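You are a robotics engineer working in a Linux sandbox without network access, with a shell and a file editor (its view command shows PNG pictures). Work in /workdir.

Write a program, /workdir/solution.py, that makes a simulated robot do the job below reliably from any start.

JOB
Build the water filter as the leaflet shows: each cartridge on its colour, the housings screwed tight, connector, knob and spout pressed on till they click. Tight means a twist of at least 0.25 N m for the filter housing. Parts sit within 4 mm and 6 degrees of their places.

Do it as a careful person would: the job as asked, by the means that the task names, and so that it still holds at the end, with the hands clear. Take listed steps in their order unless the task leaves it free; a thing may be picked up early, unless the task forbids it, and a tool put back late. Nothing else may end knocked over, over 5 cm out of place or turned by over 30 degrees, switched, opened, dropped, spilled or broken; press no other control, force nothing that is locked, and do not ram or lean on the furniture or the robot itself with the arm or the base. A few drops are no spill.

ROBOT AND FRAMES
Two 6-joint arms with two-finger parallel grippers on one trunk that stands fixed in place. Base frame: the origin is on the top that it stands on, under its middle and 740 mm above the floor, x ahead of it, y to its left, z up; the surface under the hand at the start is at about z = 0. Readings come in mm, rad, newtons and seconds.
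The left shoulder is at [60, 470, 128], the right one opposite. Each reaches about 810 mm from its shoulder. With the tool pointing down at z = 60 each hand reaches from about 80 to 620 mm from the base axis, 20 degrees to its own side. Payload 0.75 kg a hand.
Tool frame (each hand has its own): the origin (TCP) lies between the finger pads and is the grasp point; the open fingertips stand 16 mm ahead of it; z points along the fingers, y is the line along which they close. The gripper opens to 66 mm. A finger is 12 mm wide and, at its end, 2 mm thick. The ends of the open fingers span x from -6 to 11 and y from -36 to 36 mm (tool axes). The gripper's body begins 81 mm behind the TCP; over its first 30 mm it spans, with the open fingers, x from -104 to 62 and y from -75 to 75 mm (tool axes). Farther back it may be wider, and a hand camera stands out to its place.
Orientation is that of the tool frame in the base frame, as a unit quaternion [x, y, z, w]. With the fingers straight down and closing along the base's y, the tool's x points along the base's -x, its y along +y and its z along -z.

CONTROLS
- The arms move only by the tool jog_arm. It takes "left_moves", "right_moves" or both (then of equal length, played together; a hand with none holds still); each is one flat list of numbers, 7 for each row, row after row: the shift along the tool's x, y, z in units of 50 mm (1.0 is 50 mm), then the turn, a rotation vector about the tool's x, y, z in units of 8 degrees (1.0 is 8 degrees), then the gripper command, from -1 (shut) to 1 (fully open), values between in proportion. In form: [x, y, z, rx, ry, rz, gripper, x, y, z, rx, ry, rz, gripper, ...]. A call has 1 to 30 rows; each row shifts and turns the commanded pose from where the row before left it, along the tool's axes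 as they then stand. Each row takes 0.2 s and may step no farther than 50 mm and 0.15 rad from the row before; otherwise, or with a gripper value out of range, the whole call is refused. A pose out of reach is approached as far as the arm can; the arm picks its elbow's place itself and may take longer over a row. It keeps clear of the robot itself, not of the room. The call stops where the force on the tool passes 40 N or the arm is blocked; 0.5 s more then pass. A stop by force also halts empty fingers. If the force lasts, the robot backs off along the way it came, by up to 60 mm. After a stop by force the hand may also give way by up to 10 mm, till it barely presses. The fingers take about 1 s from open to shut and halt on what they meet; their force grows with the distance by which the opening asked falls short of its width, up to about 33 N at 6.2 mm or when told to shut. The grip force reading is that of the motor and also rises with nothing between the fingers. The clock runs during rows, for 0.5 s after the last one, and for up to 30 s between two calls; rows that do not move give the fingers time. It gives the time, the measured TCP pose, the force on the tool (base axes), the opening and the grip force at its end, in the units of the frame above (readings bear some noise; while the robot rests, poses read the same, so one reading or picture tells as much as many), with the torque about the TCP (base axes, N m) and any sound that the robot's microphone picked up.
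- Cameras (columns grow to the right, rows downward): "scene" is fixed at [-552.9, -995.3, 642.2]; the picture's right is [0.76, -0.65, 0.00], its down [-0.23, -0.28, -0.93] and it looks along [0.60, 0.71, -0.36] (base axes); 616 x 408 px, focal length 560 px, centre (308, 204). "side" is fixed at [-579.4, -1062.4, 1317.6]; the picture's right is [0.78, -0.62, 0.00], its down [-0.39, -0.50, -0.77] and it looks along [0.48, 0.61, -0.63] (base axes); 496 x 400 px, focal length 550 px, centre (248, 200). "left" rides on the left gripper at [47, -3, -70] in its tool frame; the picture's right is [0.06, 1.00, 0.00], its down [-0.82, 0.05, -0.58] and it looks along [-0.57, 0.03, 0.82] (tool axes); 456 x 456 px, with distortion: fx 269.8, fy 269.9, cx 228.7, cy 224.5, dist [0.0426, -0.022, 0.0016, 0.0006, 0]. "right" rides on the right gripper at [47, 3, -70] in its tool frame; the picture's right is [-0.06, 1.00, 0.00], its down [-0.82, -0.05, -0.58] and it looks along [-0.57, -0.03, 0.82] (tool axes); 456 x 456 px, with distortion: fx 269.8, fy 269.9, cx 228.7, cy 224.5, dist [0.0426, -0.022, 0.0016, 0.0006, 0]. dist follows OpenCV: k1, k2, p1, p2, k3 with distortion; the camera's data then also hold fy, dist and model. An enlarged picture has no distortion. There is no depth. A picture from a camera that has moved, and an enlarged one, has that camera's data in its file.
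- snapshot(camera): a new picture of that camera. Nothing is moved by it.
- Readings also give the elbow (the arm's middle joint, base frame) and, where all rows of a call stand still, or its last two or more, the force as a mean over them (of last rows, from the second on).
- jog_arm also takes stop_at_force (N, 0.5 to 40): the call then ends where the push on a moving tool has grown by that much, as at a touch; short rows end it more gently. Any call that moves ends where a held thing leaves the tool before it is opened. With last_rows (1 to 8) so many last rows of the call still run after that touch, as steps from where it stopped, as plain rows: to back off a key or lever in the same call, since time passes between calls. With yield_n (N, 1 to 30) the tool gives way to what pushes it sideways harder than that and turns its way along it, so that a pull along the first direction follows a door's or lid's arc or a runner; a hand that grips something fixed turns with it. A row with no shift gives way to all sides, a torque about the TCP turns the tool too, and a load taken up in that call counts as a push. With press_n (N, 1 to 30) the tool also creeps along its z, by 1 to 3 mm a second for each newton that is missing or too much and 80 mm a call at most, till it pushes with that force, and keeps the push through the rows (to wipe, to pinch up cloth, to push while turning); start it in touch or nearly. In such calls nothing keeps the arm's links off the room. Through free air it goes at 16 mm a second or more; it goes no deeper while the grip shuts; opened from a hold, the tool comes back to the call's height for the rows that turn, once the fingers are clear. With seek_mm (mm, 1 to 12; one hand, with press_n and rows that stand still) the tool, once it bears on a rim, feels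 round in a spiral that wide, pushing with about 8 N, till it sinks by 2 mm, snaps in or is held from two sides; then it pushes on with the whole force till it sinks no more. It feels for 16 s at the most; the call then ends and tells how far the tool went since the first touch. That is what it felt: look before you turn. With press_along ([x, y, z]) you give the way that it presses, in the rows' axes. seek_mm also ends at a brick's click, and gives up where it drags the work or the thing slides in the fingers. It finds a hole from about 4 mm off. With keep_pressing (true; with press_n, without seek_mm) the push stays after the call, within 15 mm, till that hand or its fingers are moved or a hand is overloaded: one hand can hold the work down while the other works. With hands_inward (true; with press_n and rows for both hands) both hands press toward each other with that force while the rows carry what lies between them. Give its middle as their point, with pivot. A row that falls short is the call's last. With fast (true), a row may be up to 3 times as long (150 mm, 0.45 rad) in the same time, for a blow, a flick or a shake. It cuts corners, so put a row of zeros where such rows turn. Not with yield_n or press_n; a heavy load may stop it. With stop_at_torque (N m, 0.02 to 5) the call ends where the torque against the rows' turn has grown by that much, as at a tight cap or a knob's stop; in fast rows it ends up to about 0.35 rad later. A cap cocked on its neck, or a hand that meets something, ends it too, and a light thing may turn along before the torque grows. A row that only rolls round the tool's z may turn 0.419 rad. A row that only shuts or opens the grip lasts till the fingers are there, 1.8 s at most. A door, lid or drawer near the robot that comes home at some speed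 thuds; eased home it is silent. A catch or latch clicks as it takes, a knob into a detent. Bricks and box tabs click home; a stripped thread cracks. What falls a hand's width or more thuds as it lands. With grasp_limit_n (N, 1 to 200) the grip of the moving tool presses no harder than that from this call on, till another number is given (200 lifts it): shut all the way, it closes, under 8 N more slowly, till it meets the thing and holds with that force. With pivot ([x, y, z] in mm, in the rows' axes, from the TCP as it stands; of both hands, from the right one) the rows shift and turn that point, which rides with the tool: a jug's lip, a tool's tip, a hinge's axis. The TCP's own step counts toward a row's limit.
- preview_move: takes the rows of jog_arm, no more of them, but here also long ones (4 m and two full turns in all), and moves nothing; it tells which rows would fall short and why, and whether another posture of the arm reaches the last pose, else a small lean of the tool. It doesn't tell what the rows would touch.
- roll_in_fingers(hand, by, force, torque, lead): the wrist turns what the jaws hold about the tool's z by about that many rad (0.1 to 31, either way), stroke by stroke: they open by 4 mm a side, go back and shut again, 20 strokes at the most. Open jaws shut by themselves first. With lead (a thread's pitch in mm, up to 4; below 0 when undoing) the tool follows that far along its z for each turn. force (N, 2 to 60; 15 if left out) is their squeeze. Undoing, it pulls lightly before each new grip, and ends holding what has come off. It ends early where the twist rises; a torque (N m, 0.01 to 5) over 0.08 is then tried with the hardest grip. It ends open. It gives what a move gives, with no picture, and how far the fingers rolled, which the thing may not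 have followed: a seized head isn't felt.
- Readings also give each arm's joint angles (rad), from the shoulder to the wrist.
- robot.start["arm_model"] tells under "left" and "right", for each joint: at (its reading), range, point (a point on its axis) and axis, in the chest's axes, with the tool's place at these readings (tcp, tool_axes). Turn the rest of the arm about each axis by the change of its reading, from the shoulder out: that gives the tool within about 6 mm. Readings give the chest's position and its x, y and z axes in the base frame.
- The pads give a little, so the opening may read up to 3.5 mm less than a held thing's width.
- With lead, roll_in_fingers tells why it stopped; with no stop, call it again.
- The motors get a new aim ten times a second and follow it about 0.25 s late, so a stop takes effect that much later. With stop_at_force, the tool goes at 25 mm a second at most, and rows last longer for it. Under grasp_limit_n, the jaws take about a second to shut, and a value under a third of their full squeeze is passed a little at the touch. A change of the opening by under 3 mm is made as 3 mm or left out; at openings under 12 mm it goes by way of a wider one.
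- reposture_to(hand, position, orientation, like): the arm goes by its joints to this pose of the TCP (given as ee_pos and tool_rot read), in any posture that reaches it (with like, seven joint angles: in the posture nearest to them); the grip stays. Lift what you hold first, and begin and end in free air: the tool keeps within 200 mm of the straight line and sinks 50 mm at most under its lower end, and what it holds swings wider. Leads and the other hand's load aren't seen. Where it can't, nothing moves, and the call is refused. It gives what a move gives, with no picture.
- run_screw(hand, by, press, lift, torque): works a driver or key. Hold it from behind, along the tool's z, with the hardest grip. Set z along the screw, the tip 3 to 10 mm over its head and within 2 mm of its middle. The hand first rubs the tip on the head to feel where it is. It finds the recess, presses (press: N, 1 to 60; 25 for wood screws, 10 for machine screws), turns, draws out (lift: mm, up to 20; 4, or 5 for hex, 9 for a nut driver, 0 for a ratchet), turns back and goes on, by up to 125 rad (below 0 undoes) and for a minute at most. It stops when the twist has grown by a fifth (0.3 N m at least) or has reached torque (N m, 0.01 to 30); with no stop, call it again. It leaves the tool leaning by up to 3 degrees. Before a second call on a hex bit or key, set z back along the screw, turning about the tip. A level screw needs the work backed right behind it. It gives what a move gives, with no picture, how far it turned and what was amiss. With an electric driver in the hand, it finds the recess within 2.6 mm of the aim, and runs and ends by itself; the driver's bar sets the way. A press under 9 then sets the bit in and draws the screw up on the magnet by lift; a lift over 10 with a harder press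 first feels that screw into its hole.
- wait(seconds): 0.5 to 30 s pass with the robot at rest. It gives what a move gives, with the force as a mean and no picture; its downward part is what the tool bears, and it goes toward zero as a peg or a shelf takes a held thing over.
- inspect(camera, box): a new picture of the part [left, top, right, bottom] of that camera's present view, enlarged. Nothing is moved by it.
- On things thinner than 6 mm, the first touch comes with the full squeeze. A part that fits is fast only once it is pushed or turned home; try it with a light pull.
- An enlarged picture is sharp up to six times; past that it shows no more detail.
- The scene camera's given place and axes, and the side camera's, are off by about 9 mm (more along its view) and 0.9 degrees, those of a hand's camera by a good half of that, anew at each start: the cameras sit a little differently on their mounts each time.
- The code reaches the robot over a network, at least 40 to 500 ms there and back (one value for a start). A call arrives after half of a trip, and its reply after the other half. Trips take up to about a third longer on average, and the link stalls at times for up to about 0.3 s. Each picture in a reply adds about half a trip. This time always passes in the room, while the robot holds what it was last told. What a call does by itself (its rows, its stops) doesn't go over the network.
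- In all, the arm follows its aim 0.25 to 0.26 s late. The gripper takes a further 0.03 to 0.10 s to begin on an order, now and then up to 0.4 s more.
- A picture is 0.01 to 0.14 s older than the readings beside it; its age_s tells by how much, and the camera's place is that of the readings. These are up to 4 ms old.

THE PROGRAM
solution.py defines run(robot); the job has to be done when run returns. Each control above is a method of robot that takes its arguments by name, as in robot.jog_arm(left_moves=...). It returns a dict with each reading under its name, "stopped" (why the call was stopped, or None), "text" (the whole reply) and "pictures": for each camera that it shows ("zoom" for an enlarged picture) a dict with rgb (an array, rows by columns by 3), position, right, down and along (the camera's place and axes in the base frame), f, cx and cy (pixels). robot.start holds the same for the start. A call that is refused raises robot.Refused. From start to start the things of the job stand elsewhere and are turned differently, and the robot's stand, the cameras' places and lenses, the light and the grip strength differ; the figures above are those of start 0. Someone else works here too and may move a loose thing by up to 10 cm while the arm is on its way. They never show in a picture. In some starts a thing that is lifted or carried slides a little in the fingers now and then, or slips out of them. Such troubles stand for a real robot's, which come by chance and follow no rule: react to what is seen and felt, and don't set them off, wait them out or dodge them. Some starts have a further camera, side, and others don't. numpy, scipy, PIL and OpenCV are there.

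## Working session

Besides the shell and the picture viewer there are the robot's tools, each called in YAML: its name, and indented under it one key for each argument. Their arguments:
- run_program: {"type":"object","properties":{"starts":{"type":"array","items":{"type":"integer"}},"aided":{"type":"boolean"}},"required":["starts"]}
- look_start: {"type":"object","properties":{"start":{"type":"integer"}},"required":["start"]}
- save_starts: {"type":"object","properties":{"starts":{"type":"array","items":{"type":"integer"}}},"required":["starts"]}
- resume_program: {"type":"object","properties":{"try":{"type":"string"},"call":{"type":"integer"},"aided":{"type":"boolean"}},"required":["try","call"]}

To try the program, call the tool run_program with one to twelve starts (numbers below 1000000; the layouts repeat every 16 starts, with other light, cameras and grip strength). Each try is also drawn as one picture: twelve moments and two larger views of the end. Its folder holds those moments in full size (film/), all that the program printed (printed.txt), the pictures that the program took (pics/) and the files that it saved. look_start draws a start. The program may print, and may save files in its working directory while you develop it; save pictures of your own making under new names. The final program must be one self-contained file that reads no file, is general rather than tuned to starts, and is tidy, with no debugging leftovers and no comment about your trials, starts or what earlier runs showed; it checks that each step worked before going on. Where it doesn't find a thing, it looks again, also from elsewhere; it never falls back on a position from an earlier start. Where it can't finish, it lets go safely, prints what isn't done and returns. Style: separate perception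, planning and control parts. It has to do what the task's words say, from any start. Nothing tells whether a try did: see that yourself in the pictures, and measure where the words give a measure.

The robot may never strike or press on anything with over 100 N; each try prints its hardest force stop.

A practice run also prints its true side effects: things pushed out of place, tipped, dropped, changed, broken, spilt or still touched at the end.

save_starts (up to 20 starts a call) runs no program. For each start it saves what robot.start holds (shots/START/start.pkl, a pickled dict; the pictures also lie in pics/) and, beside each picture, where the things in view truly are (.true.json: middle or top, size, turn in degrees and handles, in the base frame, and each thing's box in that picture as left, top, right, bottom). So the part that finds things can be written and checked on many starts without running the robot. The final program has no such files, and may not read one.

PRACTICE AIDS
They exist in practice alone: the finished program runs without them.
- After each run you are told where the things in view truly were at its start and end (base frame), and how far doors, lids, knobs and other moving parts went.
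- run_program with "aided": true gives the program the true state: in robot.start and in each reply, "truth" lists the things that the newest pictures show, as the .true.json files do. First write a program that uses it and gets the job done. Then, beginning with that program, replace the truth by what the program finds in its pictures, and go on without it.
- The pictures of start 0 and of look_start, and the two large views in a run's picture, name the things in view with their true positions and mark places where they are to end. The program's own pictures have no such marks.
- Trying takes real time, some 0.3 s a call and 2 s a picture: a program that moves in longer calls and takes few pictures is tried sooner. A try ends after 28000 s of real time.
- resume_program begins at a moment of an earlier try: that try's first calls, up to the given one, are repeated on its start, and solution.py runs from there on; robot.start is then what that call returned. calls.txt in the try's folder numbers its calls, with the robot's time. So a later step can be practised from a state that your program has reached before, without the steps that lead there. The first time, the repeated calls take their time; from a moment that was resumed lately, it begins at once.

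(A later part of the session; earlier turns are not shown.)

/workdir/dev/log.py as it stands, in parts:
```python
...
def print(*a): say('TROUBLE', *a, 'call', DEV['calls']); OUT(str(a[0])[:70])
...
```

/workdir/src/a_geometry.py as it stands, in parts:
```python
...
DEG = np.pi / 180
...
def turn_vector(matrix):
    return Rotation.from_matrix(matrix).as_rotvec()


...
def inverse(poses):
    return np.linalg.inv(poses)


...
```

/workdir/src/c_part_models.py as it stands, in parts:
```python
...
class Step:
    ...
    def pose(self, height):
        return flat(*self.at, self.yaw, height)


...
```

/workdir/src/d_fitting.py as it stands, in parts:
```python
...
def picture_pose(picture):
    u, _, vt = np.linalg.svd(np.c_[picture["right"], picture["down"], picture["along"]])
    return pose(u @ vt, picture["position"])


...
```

```bash
cd /workdir/dev; cat > a_tmp.py <<'E'
exec(open('replay.py').read().split("if __name__")[0])
for run in sorted(glob.glob('../runs/047*')):
    st=pickle.load(open(run+'/ck00.pkl','rb'))
    print(run[-2:],*[(a['mount'][:3,3],turn_vector(a['mount'][:3,:3])/DEG) for a in st['arms']])
for d in sorted(glob.glob('../shots/*'))[:8]:
    s=pickle.load(open(d+'/start.pkl','rb')); out=[]
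    for side in ('left','right'):
        R=pose(Rotation.from_quat(s[f"{side}_tool_rot"]).as_matrix(), s[f"{side}_ee_pos"]); M=inverse(R)@picture_pose(s['pictures'][side]); out+=[M[:3,3],turn_vector(M[:3,:3])/DEG]
    print(d,*out)
print({k:v for k,v in s['pictures']['left'].items() if k!='rgb'}, s['left_ee_pos'], s['left_tool_rot'])
E
python3 a_tmp.py; grep -n "snapshot" e*.py x_*.py | head -5
```

```text
48 (array([ 46.95,  -2.92, -70.35]), array([-28.1 , -26.51,  83.63])) (array([ 47.46,   2.84, -69.55]), array([-26.93, -28.51,  90.25]))
49 (array([ 46.89,  -2.89, -70.58]), array([-28.  , -26.46,  83.57])) (array([ 47.34,   2.73, -69.45]), array([-26.7 , -28.62,  90.22]))
51 (array([ 46.54,  -3.23, -70.27]), array([-28.12, -26.37,  83.78])) (array([ 46.98,   2.97, -69.39]), array([-27.06, -28.46,  90.43]))
52 (array([ 47.24,  -3.54, -70.37]), array([-28.15, -26.31,  83.65])) (array([ 47.14,   2.92, -69.55]), array([-26.85, -28.49,  90.2 ]))
53 (array([ 47.34,  -3.29, -70.37]), array([-28.23, -26.37,  83.64])) (array([ 46.9 ,   3.35, -67.17]), array([-26.72, -28.43,  90.21]))
54 (array([ 46.85,  -3.22, -70.45]), array([-28.28, -26.45,  83.65])) (array([ 47.5 ,   3.05, -69.56]), array([-26.95, -28.6 ,  90.26]))
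55 (array([ 46.94,  -3.19, -70.08]), array([-28.07, -26.44,  83.59])) (array([ 47.59,   2.81, -69.67]), array([-26.83, -28.54,  90.19]))
56 (array([ 47.95,  -2.6 , -70.36]), array([-28.14, -26.41,  83.56])) (array([ 47.37,   3.23, -69.16]), array([-26.83, -28.45,  90.23]))
57 (array([ 47.74,  -2.68, -70.46]), array([-28.12, -26.51,  83.65])) (array([ 47.39,   2.25, -69.56]), array([-26.53, -28.73,  90.21]))
61 (array([ 47.19,  -3.42, -70.66]), array([-28.23, -26.45,  83.63])) (array([ 47.4 ,   2.89, -69.45]), array([-26.95, -28.66,  90.22]))
62 (array([ 47.45,  -3.68, -70.56]), array([-28.12, -26.42,  83.63])) (array([ 47.24,   2.95, -69.56]), array([-26.67, -28.55,  90.25]))
63 (array([ 46.79,  -3.28, -70.27]), array([-28.18, -26.32,  83.64])) (array([ 47.18,   2.6 , -69.67]), array([-26.87, -28.53,  90.26]))
../shots/0 [ 47.55  -2.78 -70.35] [-28.12 -26.53  83.68] [ 47.36   2.94 -69.55] [-26.96 -28.61  90.27]
../shots/1 [ 47.34  -2.35 -70.27] [-27.95 -26.57  83.53] [ 47.19   2.64 -69.55] [-26.68 -28.71  90.12]
../shots/10 [ 48.04  -2.97 -70.35] [-28.12 -26.51  83.57] [ 46.98   2.71 -69.28] [-26.88 -28.62  90.16]
../shots/11 [ 46.69  -3.12 -70.37] [-28.04 -26.48  83.6 ] [ 47.44   3.07 -69.68] [-26.85 -28.55  90.23]
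../shots/12 [ 47.54  -3.35 -70.54] [-28.12 -26.38  83.67] [ 47.16   2.85 -69.15] [-26.97 -28.5   90.29]
../shots/13 [ 49.2   -3.04 -69.54] [-28.01 -26.42  83.76] [ 47.48   2.75 -69.46] [-26.77 -28.58  90.39]
../shots/14 [ 47.75  -2.58 -70.35] [-28.18 -26.35  83.76] [ 47.24   2.75 -69.56] [-26.84 -28.46  90.37]
../shots/15 [ 46.4   -3.07 -70.77] [-28.12 -26.45  83.58] [ 47.48   3.   -69.68] [-26.88 -28.56  90.24]
{'position': array([265.9, 162. , 301. ]), 'right': array([-0.06,  1.  ,  0.01]), 'down': array([0.82, 0.04, 0.57]), 'along': array([ 0.57,  0.04, -0.82]), 'f': 269.8, 'cx': 228.7, 'cy': 224.5, 'fy': 269.9, 'dist': array([ 0.04, -0.02,  0.  ,  0.  ,  0.  ]), 'model': 'radial', 'age_s': 0.052} [311.6, 165.6, 229.8] [0.002, 1.0, 0.005, -0.005]
e1.py:15:        r=robot.snapshot(camera='left'); print(r.keys(),r['text'])
e11.py:10:    r=robot.snapshot(camera='side'); t=[t for t in r['truth'] if 'connector' in t['name']][0]; print(t)
e2.py:8:        r=robot.snapshot(camera='right')
x_lib.py:83:    r=robot.snapshot(camera=arm.side) if box is None else robot.inspect(camera=arm.side,box=box)
x_lib.py:112:    r=robot.snapshot(camera='side'); t=[t for t in r['truth'] if name in t['name']]
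```

```bash
cd /workdir; wc -l src/*; cat src/a_geometry.py src/b_robot_model.py src/h_arm_control.py
```

```text
   206 src/a_geometry.py
   124 src/b_robot_model.py
   227 src/c_part_models.py
   247 src/d_fitting.py
    68 src/e_calibration.py
   189 src/f_finding.py
   128 src/f_scene.py
   173 src/f_tracking.py
   426 src/g_planning.py
   226 src/h_arm_control.py
   137 src/i_workcell.py
   395 src/j_job.py
  2546 total
"""Builds the water filter: rings, cartridges, housings, knob, connector and spout.

Lengths are in mm, angles in rad, poses are 4 x 4 matrices in the base frame.
The file has five parts: geometry, models, perception, planning and control.
"""
import functools
import itertools
from dataclasses import dataclass, field, replace

import cv2
import numpy as np
from scipy.linalg import block_diag
from scipy.optimize import least_squares
from scipy.spatial.transform import Rotation

# ======================================================================
# Geometry
# ======================================================================

UP = np.array([0.0, 0.0, 1.0])
DEG = np.pi / 180


class Trouble(Exception):
    """A step did not work out; it may be tried anew."""


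class OutOfReach(Trouble):
    """The arm can't go where it should."""


def unit(v):
    return v / np.maximum(np.linalg.norm(v, axis=-1, keepdims=True), 1e-12)


def turn(vector):
    return Rotation.from_rotvec(vector).as_matrix()


def turn_vector(matrix):
    return Rotation.from_matrix(matrix).as_rotvec()


def about(axis, angle):
    """Poses that turn by the angles about the x (0), y (1) or z (2) axis."""
    angle = np.asarray(angle, float)
    out = np.broadcast_to(np.eye(4), angle.shape + (4, 4)).copy()
    i, j = (axis + 1) % 3, (axis + 2) % 3
    out[..., i, i] = out[..., j, j] = np.cos(angle)
    out[..., j, i] = np.sin(angle)
    out[..., i, j] = -np.sin(angle)
    return out


def pose(rotation, position):
    out = np.eye(4)
    out[:3, :3], out[:3, 3] = rotation, position
    return out


def shift(x=0.0, y=0.0, z=0.0):
    return pose(np.eye(3), (x, y, z))


def flat(x, y, yaw, z=0.0):
    return shift(x, y, z) @ about(2, yaw)


def inverse(poses):
    return np.linalg.inv(poses)


def carry(poses, points):
    """The points, given in the frames of the poses, in the outer frame."""
    moved = np.asarray(points, float) @ np.swapaxes(poses[..., :3, :3], -1, -2)
    return moved + (poses[..., None, :3, 3] if np.ndim(points) > 1 else poses[..., :3, 3])


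def heading(frame):
    return np.arctan2(frame[1, 0], frame[0, 0])


def wrap(angle):
    return (angle + np.pi) % (2 * np.pi) - np.pi


def angle_between(a, b):
    return np.arccos(np.clip(np.sum(a * b, axis=-1), -1, 1))


def swing(a, b):
    """The smallest rotation that takes the direction a to the direction b."""
    return turn(unit(np.cross(a, b)) * angle_between(a, b))


def difference(a, b):
    """Shift and turn, in outer axes, that lead from pose b to pose a."""
    return np.r_[a[:3, 3] - b[:3, 3], turn_vector(a[:3, :3] @ b[:3, :3].T)]


def nudged(frame, step):
    return pose(turn(step[3:]) @ frame[:3, :3], frame[:3, 3] + step[:3])


def circle(radius, z, count=12, start=0.0, end=2 * np.pi):
    a = start + (end - start) * (np.arange(count) + 0.5) / count
    return np.c_[radius * np.cos(a), radius * np.sin(a), np.full(count, z)]


def lattice(xs, ys, zs):
    return np.array(list(itertools.product(*map(np.atleast_1d, (xs, ys, zs)))), float)


@dataclass(frozen=True, eq=False)
class Solid:
    """A box, or a cylinder along z with an optional bore."""
    frame: np.ndarray
    half: np.ndarray
    colour: tuple
    radius: float = 1e4
    bore: float = 0.0
    rims: bool = True

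    @property
    def is_round(self):
        return self.radius < 1e3


def tube(radius, low, high, colour, bore=0.0, at=(0, 0), rims=True):
    half = np.array([radius, radius, (high - low) / 2])
    return Solid(shift(*at, (low + high) / 2), half, colour, radius, bore, rims)


def cone(radii, low, high, colour):
    """A cone with these radii at its ends, as a pile of thin tubes."""
    levels = np.linspace(low, high, 4)
    return [tube(radius, a, b, colour, rims=False) for radius, a, b in zip(np.linspace(*radii, 7)[1::2], levels, levels[1:])]


def block(low, high, colour):
    low, high = np.array(low, float), np.array(high, float)
    return Solid(shift(*(low + high) / 2), (high - low) / 2, colour)


def rod(radius, a, b, colour):
    a, b = np.array(a, float), np.array(b, float)
    half = np.array([radius, radius, np.linalg.norm(b - a) / 2])
    return Solid(pose(swing(UP, unit(b - a)), (a + b) / 2), half, colour, radius, rims=False)


def placed(solids, frame):
    return [replace(s, frame=frame @ s.frame) for s in solids]


def lowest_point(solids, frame):
    """The height of the lowest point of round solids, given in that frame."""
    return min(s.frame[2, 3] - abs(s.frame[2, 2]) * s.half[2] - np.hypot(*s.frame[2, :2]) * s.radius
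               for s in placed(solids, frame))


def cast(solids, rays):
    """Distance to, and number of, the first solid along rays from the origin (-1: none)."""
    frames = np.array([s.frame for s in solids])
    half = np.array([s.half for s in solids])[:, None]
    radii = np.array([[s.radius, s.bore] for s in solids])
    o = -np.einsum("mj,mjk->mk", frames[:, :3, 3], frames[:, :3, :3])[:, None]
    d = rays @ frames[:, :3, :3]
    d = np.where(np.abs(d) < 1e-9, 1e-9, d)
    middle, width = -o / d, half / np.abs(d)
    enter, leave = (middle - width).max(2), (middle + width).min(2)
    slope = d[..., 0] ** 2 + d[..., 1] ** 2
    nearest = -(o[..., 0] * d[..., 0] + o[..., 1] * d[..., 1]) / slope
    miss = (o[..., 0] ** 2 + o[..., 1] ** 2) / slope - nearest ** 2
    outer = np.sqrt(np.maximum(radii[:, :1] ** 2 / slope - miss, 0))
    inner = np.sqrt(np.maximum(radii[:, 1:] ** 2 / slope - miss, 0))
    enter, leave = np.maximum(enter, nearest - outer), np.minimum(leave, nearest + outer)
    enter = np.where((np.abs(enter - nearest) < inner) & (radii[:, 1:] > 0), nearest + inner, enter)
    enter = np.where((enter < leave) & (enter > 0), enter, np.inf)
    first = enter.argmin(0)
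    distance = enter[first, np.arange(len(rays))]
    return distance, np.where(np.isfinite(distance), first, -1)


def distance_to(solids, points, limit=60.0):
    """Signed distance from the points to the nearest solid, cut off at the limit."""
    flat_points = points.reshape(-1, 3)
    best = np.full(len(flat_points), limit)
    if not len(flat_points):
        return best.reshape(points.shape[:-1])
    low, high = flat_points.min(0), flat_points.max(0)
    for s in solids:
        centre = s.frame[:3, 3]
        reach = np.abs(s.frame[:3, :3]) @ s.half + limit
        if np.any(centre + reach < low) or np.any(centre - reach > high):
            continue
        local = (flat_points - centre) @ s.frame[:3, :3]
        over = np.abs(local) - s.half
        if s.is_round:
            radial = np.hypot(local[:, 0], local[:, 1])
            over[:, 0] = np.maximum(radial - s.radius, s.bore - radial if s.bore else -1e3)
            over[:, 1] = -1e3
        outside = np.maximum(over, 0)
        deepest = np.maximum(np.maximum(over[:, 0], over[:, 1]), over[:, 2])
        best = np.minimum(best, np.sqrt(np.einsum("ij,ij->i", outside, outside)) + np.minimum(deepest, 0))
    return best.reshape(points.shape[:-1])


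# ======================================================================
# Models: the arms
# ======================================================================

UPPER_ARM, ELBOW_BEND = np.hypot(300, 59.55), np.arctan2(59.55, 300)
FOREARM, HAND_LENGTH = 300.0, 199.7
# The ranges that are used keep the elbow and the wrist from getting straight.
JOINT_LOW = np.array([-2.1, -1.815, 0.38, -3.05, 0.1, -3.05])
JOINT_HIGH = np.array([2.1, 1.222, 3.0, 3.05, 2.199, 3.05])
SHOULDERS = {"left": np.array([60.0, 470.0, 128.0]), "right": np.array([60.0, -470.0, 128.0])}
JOINT_SIGNS = {"left": np.array([-1, 1, 1, -1, 1, -1.0]), "right": np.ones(6)}
FULL_OPENING = 66.0
FINGERTIP = 17.0
PADS = np.array([3.0, 0.0, 8.0])


class Linkage:
    """Kinematics of one arm, and how its true pose departs from the one that the motors read.

    `errors` holds six joint offsets, six joint compliances under the arm's own weight, the
    shift and turn of the hand camera on its mount, and those of the whole arm on the table.
    """
    EXPECTED = np.r_[np.zeros(6), np.array([0, 0, -0.05, 0.35, 0.4, 0]) * DEG, np.zeros(12)]
    SPREAD = np.r_[np.array([3, 0.7, 0.7, 4, 2, 3, 0.01, 0.04, 0.1, 0.2, 0.2, 0.01]) * DEG,
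                   [5.0] * 3, [0.5 * DEG] * 3, 2.5, 2.5, 1.5, 0.25 * DEG, 0.25 * DEG, 0.01 * DEG]

    def __init__(self, side, mount):
        self.shoulder = SHOULDERS[side]
        self.mount = mount
        self.errors = self.EXPECTED.copy()
        self.calibrated = False

    def links(self, q):
        """Frames at the shoulder, elbow, wrist (before and after its pitch) and tool."""
        base = shift(*self.shoulder) @ about(2, q[..., 0])
        elbow = base @ about(1, q[..., 1] + ELBOW_BEND) @ shift(z=UPPER_ARM) @ about(1, q[..., 2] - ELBOW_BEND)
        forearm = elbow @ shift(z=FOREARM) @ about(2, q[..., 3])
        wrist = forearm @ about(1, q[..., 4])
        return base, elbow, forearm, wrist, wrist @ about(2, q[..., 5]) @ shift(z=HAND_LENGTH)

    def forward(self, q):
        return self.links(q)[-1]

    def reach(self, wrists):
        """The first three joint angles that put the wrist at these places; NaN where none do."""
        w = wrists - self.shoulder
        c = ((w ** 2).sum(-1) - UPPER_ARM ** 2 - FOREARM ** 2) / (2 * UPPER_ARM * FOREARM)
        bend = np.arccos(np.where(np.abs(c) > 1, np.nan, c))
        lean = np.arctan2(np.hypot(w[..., 0], w[..., 1]), w[..., 2])
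        lean = lean - np.arctan2(FOREARM * np.sin(bend), UPPER_ARM + FOREARM * np.cos(bend))
        return np.stack([np.arctan2(w[..., 1], w[..., 0]), lean - ELBOW_BEND, bend + ELBOW_BEND], -1)

    def solve(self, tools):
        q = self.reach(tools[..., :3, 3] - tools[..., :3, 2] * HAND_LENGTH)
        r = about(1, -q[..., 1] - q[..., 2]) @ about(2, -q[..., 0]) @ tools
        wrist = [np.arctan2(r[..., 1, 2], r[..., 0, 2]), np.arccos(np.clip(r[..., 2, 2], -1, 1)),
                 np.arctan2(r[..., 2, 1], -r[..., 2, 0])]
        return np.concatenate([q, np.stack(wrist, -1)], -1)

    def weight_torques(self, q):
        base, elbow, forearm, wrist, tool = self.links(q)
        s, e, w = base[..., :3, 3], elbow[..., :3, 3], wrist[..., :3, 3]
        masses = [(1, (s + e) / 2), (2, (e + w) / 2), (5, carry(tool, [-5, 0, -110]))]
        joints = [(s, base[..., :3, 2]), (s, base[..., :3, 1]), (e, elbow[..., :3, 1]),
                  (w, forearm[..., :3, 2]), (w, wrist[..., :3, 1]), (w, wrist[..., :3, 2])]
        weight = -0.00785 * UP
        return np.stack([sum((np.cross(c - point, weight) * axis).sum(-1) for last, c in masses if last >= j)
                         for j, (point, axis) in enumerate(joints)], -1)

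    def true_joints(self, read):
        return read + self.errors[:6] + self.errors[6:12] * self.weight_torques(read)

    def read_joints(self, true):
        return true - (self.true_joints(true - self.errors[:6]) - (true - self.errors[:6]))

    def footing(self):
        return nudged(shift(*self.shoulder), self.errors[18:]) @ shift(*-self.shoulder)

    def true_tool(self, read):
        """Where the tool truly is when the motors read these joint angles."""
        return self.footing() @ self.forward(self.true_joints(read))

    def readings_for(self, tools):
        """The joint angles to be read when the tool truly has these poses."""
        return self.read_joints(self.solve(inverse(self.footing()) @ tools))

    def camera_mount(self):
        return nudged(self.mount, self.errors[12:18])


def joint_margin(q):
    """How far the joints are from their limits (negative: beyond them or out of reach)."""
    return np.nan_to_num(np.minimum(q - JOINT_LOW, JOINT_HIGH - q).min(-1), nan=-1.0)


# Cross-sections of a finger: z, its span in x, and its inner and outer face beyond half the opening.
FINGER_SECTIONS = np.array([[FINGERTIP, -1, 10, 0, 2], [0, -6, 14, 0, 9.5], [-20, -14, 19, 1.5, 18],
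                            [-40, -24, 28, 3, 26], [-56, -24, 28, 4, 26]])


def finger_corners(opening, side, sections=FINGER_SECTIONS):
    return np.vstack([lattice([x0, x1], side * (opening / 2 + np.array([y0, y1])), z) for z, x0, x1, y0, y1 in sections])


def finger_points(opening):
    """Points on the surface of both fingers."""
    sections = np.array([[np.interp(-z, -FINGER_SECTIONS[:, 0], column) for column in FINGER_SECTIONS.T]
                         for z in (FINGERTIP, 9, 0, -12, -26, -40, -56)])
    corners = [finger_corners(opening, side, sections) for side in (1, -1)]
    backs = [lattice((x0 + x1) / 2, np.array([1, -1]) * (opening / 2 + y1), z) for z, x0, x1, _, y1 in sections[3:]]
    return np.vstack(corners + backs)


# The hand behind its fingers, as balls (x, y, z, radius): rail, camera, motor, bracket and wrist.
HAND_BALLS = np.array([[x, y, -81, 14] for x in (-9, 9) for y in np.linspace(-65, 65, 7)]
                      + [[51, 0, -79, 15], [30, 0, -82, 8], [-10, 0, -112, 33], [-52, 0, -120, 20]]
                      + [[x, y, z, 20] for x, z in ((-97, -108), (-76, -118)) for y in (-8, 8)]
                      + [[-5, 6, -150, 42], [0, 0, -195, 38]], float)


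def hand_balls(opening):
    fingers = finger_points(opening)
    return np.vstack([np.c_[fingers, np.zeros(len(fingers))], HAND_BALLS])


# ======================================================================
# Control: one arm
# ======================================================================

# The soft joints turn a push into a side force, which jams a part. So far (mm/N) the aim gives way to it.
GIVE = 0.25


class Arm:
    """Moves one arm, and keeps its latest readings and the posture that it was last told to take."""

    def __init__(self, robot, side):
        self.robot, self.side = robot, side
        reading = self.read_pose(robot.start)
        self.linkage = Linkage(side, inverse(reading) @ picture_pose(self.fresh_picture()))
        self.has_clicked = False
        self.take(robot.start)
        self.aim, self.aim_is_known = self.joints, False
        self.jaws = self.opening
        self.load = None

    def read_pose(self, reply):
        return pose(Rotation.from_quat(reply[f"{self.side}_tool_rot"]).as_matrix(), reply[f"{self.side}_ee_pos"])

    def take(self, reply):
        self.joints = self.linkage.solve(self.read_pose(reply))
        self.force = np.array(reply[f"{self.side}_wrist_force"])
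        self.opening = reply[f"{self.side}_gripper_width"]
        self.has_clicked |= any(sound in str(reply.get("heard")) for sound in ("snap", "click"))

    @property
    def tool(self):
        return self.linkage.true_tool(self.joints)

    @property
    def is_holding(self):
        return self.load is not None and self.opening > min(0.5 * self.load.grip.width, 5.0)

    def balls(self):
        """Balls around the hand and what it holds."""
        held = [surface_balls(placed(self.load.kind.hull, self.load.pose))] if self.load else []
        return np.vstack([hand_balls(self.opening), *held])

    def fresh_picture(self):
        return self.robot.snapshot(camera=self.side)["pictures"][self.side]

    def view(self, target=None, size=None):
        """A new picture; with a target, one that is enlarged to about that size (mm) around it."""
        return self.as_view(self.fresh_picture() if target is None else self.enlarged(target, size))

    def enlarged(self, target, size):
        x, y, depth = carry(inverse(self.tool @ self.linkage.camera_mount()), target)
        depth = max(depth, 30.0)
        half = np.clip(135 * size / depth, 45, 228)
        centre = np.clip(228 + 270 * np.array([x, y]) / depth, half, 456 - half)
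        box = [int(v) for v in (*(centre - half), *(centre + half))]
        return self.robot.inspect(camera=self.side, box=box)["pictures"]["zoom"]

    def as_view(self, picture):
        joints = self.linkage.solve(picture_pose(picture) @ inverse(self.linkage.mount))
        return View(picture, self.linkage, joints, self.opening)

    def play(self, postures, **options):
        """Run through the postures, a row each."""
        poses = self.linkage.forward(np.vstack([self.aim, postures]))
        steps = inverse(poses[:-1]) @ poses[1:]
        rows = np.c_[steps[:, :3, 3] / 50, turn_vector(steps[:, :3, :3]) / (8 * DEG),
                     np.full(len(steps), min(2 * self.jaws / FULL_OPENING - 1, 1.0))].round(7)
        for first in range(0, len(rows), 30):
            try:
                reply = self.robot.jog_arm(**{f"{self.side}_moves": rows[first:first + 30].ravel().tolist()}, **options)
            except self.robot.Refused as refusal:
                raise Trouble(f"the {self.side} arm refused a move: {refusal}")
            self.take(reply)
            self.aim = postures[first:first + 30][-1]
            hindrance = reply["stopped"] or next((key for key in reply if "out of reach" in key), None)
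            if hindrance:
                self.aim, self.aim_is_known = self.joints, False
                raise Trouble(f"the {self.side} arm stopped: {hindrance}")
            if self.load and not self.is_holding:
                raise Trouble(f"the {self.load.kind.name} slipped out of the fingers")

    def renew_aim(self, joints):
        """Go to a posture by an absolute command, after which the aim is known again."""
        tool = self.linkage.forward(joints)
        like = np.insert(joints * JOINT_SIGNS[self.side], 2, 0.0)
        try:
            self.take(self.robot.reposture_to(hand=self.side, position=tool[:3, 3].tolist(), like=like.tolist(),
                                              orientation=Rotation.from_matrix(tool[:3, :3]).as_quat().tolist()))
            self.aim, self.aim_is_known = joints, True
        except self.robot.Refused:
            self.aim = self.joints

    def follow(self, waypoints):
        """Travel through free air and come to rest."""
        postures = between(self.linkage, [self.aim, *waypoints], 42, 0.135)
        self.play(np.vstack([postures, postures[-1]]))
        strayed = difference(self.linkage.forward(self.joints), self.linkage.forward(self.aim))
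        if not self.aim_is_known or np.linalg.norm(strayed[:3]) > 22 or np.abs(self.joints - self.aim).max() > 0.3:
            self.renew_aim(self.aim)

    def roll(self, to, pace, **options):
        """Turn the last joint alone, to that angle."""
        postures = np.tile(self.aim, (int(abs(to - self.aim[5]) / pace) + 1, 1))
        postures[:, 5] = np.linspace(self.aim[5], to, len(postures) + 1)[1:]
        self.play(postures, **options)

    def twist(self, to, pace, torque):
        """Roll to that angle; True if the torque against it ends the roll first."""
        try:
            self.roll(to, pace, stop_at_torque=torque)
        except Trouble as trouble:
            if "torque grew" not in str(trouble):
                raise
            return True
        return False

    def set_jaws(self, opening):
        self.jaws = opening
        self.play(self.aim[None])

    def nudge(self, point, way, rotation=(0, 0, 0)):
        """Shift the aim, and turn it about the point (tool frame)."""
        aimed = self.linkage.true_tool(self.aim)
        axes = turn(rotation) @ aimed[:3, :3]
        target = pose(axes, carry(aimed, point) + way - axes @ point)
        change = self.linkage.readings_for(target) - self.linkage.readings_for(aimed)
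        if not np.abs(change).max() < 0.7:
            raise OutOfReach("the arm is at the end of its reach")
        self.play(between(self.linkage, [self.aim, self.aim + change], 42, 0.135))


class Stroke:
    """Leads a point of the tool along a straight line to its goal, step by step, and feels what it meets.

    Friction in the joints reads as force and makes the tool trail its aim, so each step corrects the
    last, and the force counts from what it was in free motion.
    """

    def __init__(self, arm, along, goal, point):
        self.arm, self.along, self.goal, self.point = arm, along, goal, np.asarray(point, float)
        self.free_forces, self.free_lag = [], np.zeros(6)

    @property
    def error(self):
        return carry(self.goal, self.point) - carry(self.arm.tool, self.point)

    @property
    def left(self):
        return self.error @ self.along

    @property
    def aside(self):
        return self.error - self.left * self.along

    @property
    def force(self):
        return self.arm.force - (np.median(self.free_forces[-5:], 0) if len(self.free_forces) > 1 else -14 * self.along)

    @property
    def push(self):
        return -self.force @ self.along

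    def step(self, advance, is_guided=False):
        """Go on and correct the course. A part that is guided by its seat gives way to that instead."""
        aside, twist = self.aside, difference(self.goal, self.arm.tool)[3:]
        off, angle, left = np.linalg.norm(aside), np.linalg.norm(twist), self.left
        sideways = unit(aside) * (0.4 * max(off - 1.2, 0) if is_guided else 0.8 * off)
        turning = unit(twist) * min(0.7 * angle, 0.1) * (angle > (1.5 if is_guided else 0.5) * DEG)
        if is_guided and self.push > 3:
            side_force = self.force + self.push * self.along
            sideways = sideways + GIVE * side_force
            advance *= np.interp(np.linalg.norm(side_force), (2, 4), (0.7, 0.15))
        self.arm.nudge(self.point, sideways + advance * self.along, turning)
        if left - self.left > max(0.65 * advance, 0.8) and self.push < 4:
            self.free_forces.append(self.arm.force)
            self.free_lag = self.arm.aim - self.arm.joints

    def run_to(self, end, pace, limit=12.0, within=np.inf, is_guided=False):
        """Go on till `end` mm are left and the point is so near its line. False if the push passes the limit first."""
        patience = 6
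        for _ in range(70):
            remaining = self.left - end
            if self.push > limit:
                return False
            if remaining < 0.7 and (np.linalg.norm(self.aside) < within or not patience):
                return True
            patience -= remaining < 0.7
            self.step(np.clip(0.55 * remaining, 1.5, pace) * (remaining >= 0.7), is_guided)
        raise Trouble("the arm doesn't follow its aim")

    def press(self, limit):
        """Push on until there is a click, or the push passes the limit."""
        for _ in range(60):
            if self.arm.has_clicked or self.push > limit or self.left < -8:
                return
            self.step(2.0, is_guided=True)

    def relax(self, back=0.0):
        """Take the push off, and draw the aim back by so much more."""
        eased = self.arm.linkage.true_tool(self.arm.joints + self.free_lag)
        self.arm.play(between(self.arm.linkage, [self.arm.aim, self.arm.linkage.readings_for(
            shift(*-back * self.along) @ eased)], 42, 0.135))

    def leave(self, pace):
        """Go to a goal in free air, gently at first. False if something holds the tool back."""
        whole = self.left
        for _ in range(20):
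            if self.left < 4 or self.push > 18:
                break
            try:
                self.step(min(self.left, pace + 0.8 * max(whole - self.left, 0)))
            except OutOfReach:
                return self.left < whole / 2
        return self.left < 4

    def back_out(self, distance):
        """Return along the line till so much is left."""
        return Stroke(self.arm, -self.along, shift(*-distance * self.along) @ self.goal, self.point).leave(7)


def withdraw(arm, distance):
    """Draw the open hand back along its fingers."""
    Stroke(arm, -arm.tool[:3, 2], arm.tool @ shift(z=-distance), PADS).leave(8)
```

```bash
cd /workdir; cat src/i_workcell.py
```

```text
# ======================================================================
# Control: both arms, and looking about
# ======================================================================


class Workcell:
    """Moves one arm at a time clear of everything, and keeps the scene up to date."""

    def __init__(self, robot):
        self.arms = [Arm(robot, side) for side in SHOULDERS]
        self.linkages = [arm.linkage for arm in self.arms]
        self.scene = Scene()
        self.parked = set()

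    def arm_of(self, linkage):
        return self.arms[self.linkages.index(linkage)]

    def other(self, arm):
        return self.arms[1 - self.arms.index(arm)]

    def nearest_arms(self, place):
        return sorted(self.arms, key=lambda arm: np.linalg.norm(place - arm.linkage.shoulder))

    def travel(self, arm, joints):
        other = self.other(arm)
        obstacles = self.scene.obstacles() + arm_hull(other.linkage, other.joints)
        arm.follow(plan_route(arm.linkage, arm.joints, joints, arm.balls(), obstacles)[1:])

    def park(self, arm):
        if arm not in self.parked:
            self.travel(arm, parking_posture(arm.linkage))
            self.parked.add(arm)

    def go(self, arm, joints):
        if not self.other(arm).load:
            self.park(self.other(arm))
        self.parked.discard(arm)
        self.travel(arm, joints)

    def views_from(self, arm, postures, target=None, size=None):
        """Views from those of the postures that the arm can get to."""
        for posture in postures:
            try:
                self.go(arm, posture)
            except Trouble:
                if arm.load and not arm.is_holding:
                    raise
            else:
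                yield arm.view(target, size)

    def views_around(self, target, count, size=None, distances=(280, 350), elevations=(50, 65, 80)):
        """Views of a place from several sides, by the arm that holds a part or else the nearest that can."""
        for arm in [arm for arm in self.arms if arm.load] or self.nearest_arms(target):
            postures = looking_postures(arm.linkage, target[None], distances, elevations, count, arm.balls(),
                                        self.scene.obstacles(), self.scene.hulls())
            if len(postures):
                return list(self.views_from(arm, postures, target if size else None, size))
        return []

    def witness_views(self, holder, points):
        """Views of points near a hand that holds a part, by the other hand, which then gets out of the way again."""
        arm, scene = self.other(holder), self.scene
        hull = arm_hull(holder.linkage, holder.joints)
        hiding, held = scene.hulls() + hull, Thing(holder.load.kind, holder.tool @ holder.load.pose)
        scene.things.append(held)
        try:
            postures = looking_postures(arm.linkage, points, (340, 420, 500), (20, 35, 50), 2, arm.balls(),
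                                        scene.obstacles() + hull, hiding)
            views = list(self.views_from(arm, postures, points.mean(0), 1.3 * np.ptp(points[:, 2]) + 40))
            self.park(arm)
        finally:
            scene.things.remove(held)
        return views

    def survey(self):
        """Look over the table, calibrate the arms, and find the job's things."""
        scene = self.scene
        views = [arm.view() for arm in self.arms]
        for arm in self.arms:
            self.park(arm)
        for arm in self.arms:
            views += self.views_from(arm, survey_postures(arm.linkage))
        views += self.calibrate(views)
        for view in views:
            view.locate()
        scene.explore(views)
        if any(scene.missing(kind) > 0 for kinds in SEARCH_ORDER for kind in kinds):
            views = list(self.sweep())
            scene.explore(views)
        for holder in scene.of_kind(HOLDER):
            scene.seek([SPOUT], self.views_around(holder.middle + 70 * UP, 3, 260, (300, 350), (45, 55, 70)))
        scene.fence_off()

    def calibrate(self, views):
        """Find the base, and calibrate both arms on it. Gives the views that this took."""
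        calibration, more = Calibration(self.linkages), []
        calibration.begin(views[::-1])
        for arm in self.arms[::-1]:
            for distances in ((290, 360, 450), (320, 400)):
                target = carry(calibration.base, SLAB_TOP * UP)
                for view in self.views_from(arm, calibration_postures(arm.linkage, target, distances, self.scene.obstacles())):
                    calibration.use(view)
                    more.append(view)
                if len(calibration.sightings[arm.linkage]) >= 7:
                    break
            if len(calibration.sightings[arm.linkage]) < 4:
                raise Trouble(f"the {arm.side} hand doesn't see the base well enough")
            arm.linkage.calibrated = True
        self.scene.base.pose = calibration.base
        self.scene.things.append(self.scene.base)
        return more

    def sweep(self):
        """Views of the whole table, piece by piece."""
        for row, y in enumerate(np.linspace(-420, 560, 6)):
            for x in (170, 430)[::1 - 2 * (row % 2)]:
                yield from self.views_around(np.array([x, y, 20.0]), 1, distances=(330, 400), elevations=(65, 80))

    def search(self, kind, near):
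        """Look for a missing part around the place, if there is one, and then all over the table. Gives it, if found."""
        scene, known = self.scene, list(self.scene.things)
        if near is not None:
            scene.seek([kind], self.views_around(np.r_[near[:2], 20.0], 3), near[:2] + [[-190], [190]])
        if scene.things == known:
            scene.seek([kind], list(self.sweep()))
        return next((thing for thing in scene.things if thing not in known), None)

    def find_base(self):
        """Look for the base from farther off."""
        base = self.scene.base
        for view in self.views_around(carry(base.pose, SLAB_TOP * UP), 3, distances=(360, 430)):
            load = next((arm.load for arm in self.arms if arm.load), None)
            if refind_base(self.scene, view, load):
                return
        raise Trouble("the base isn't to be seen")
```

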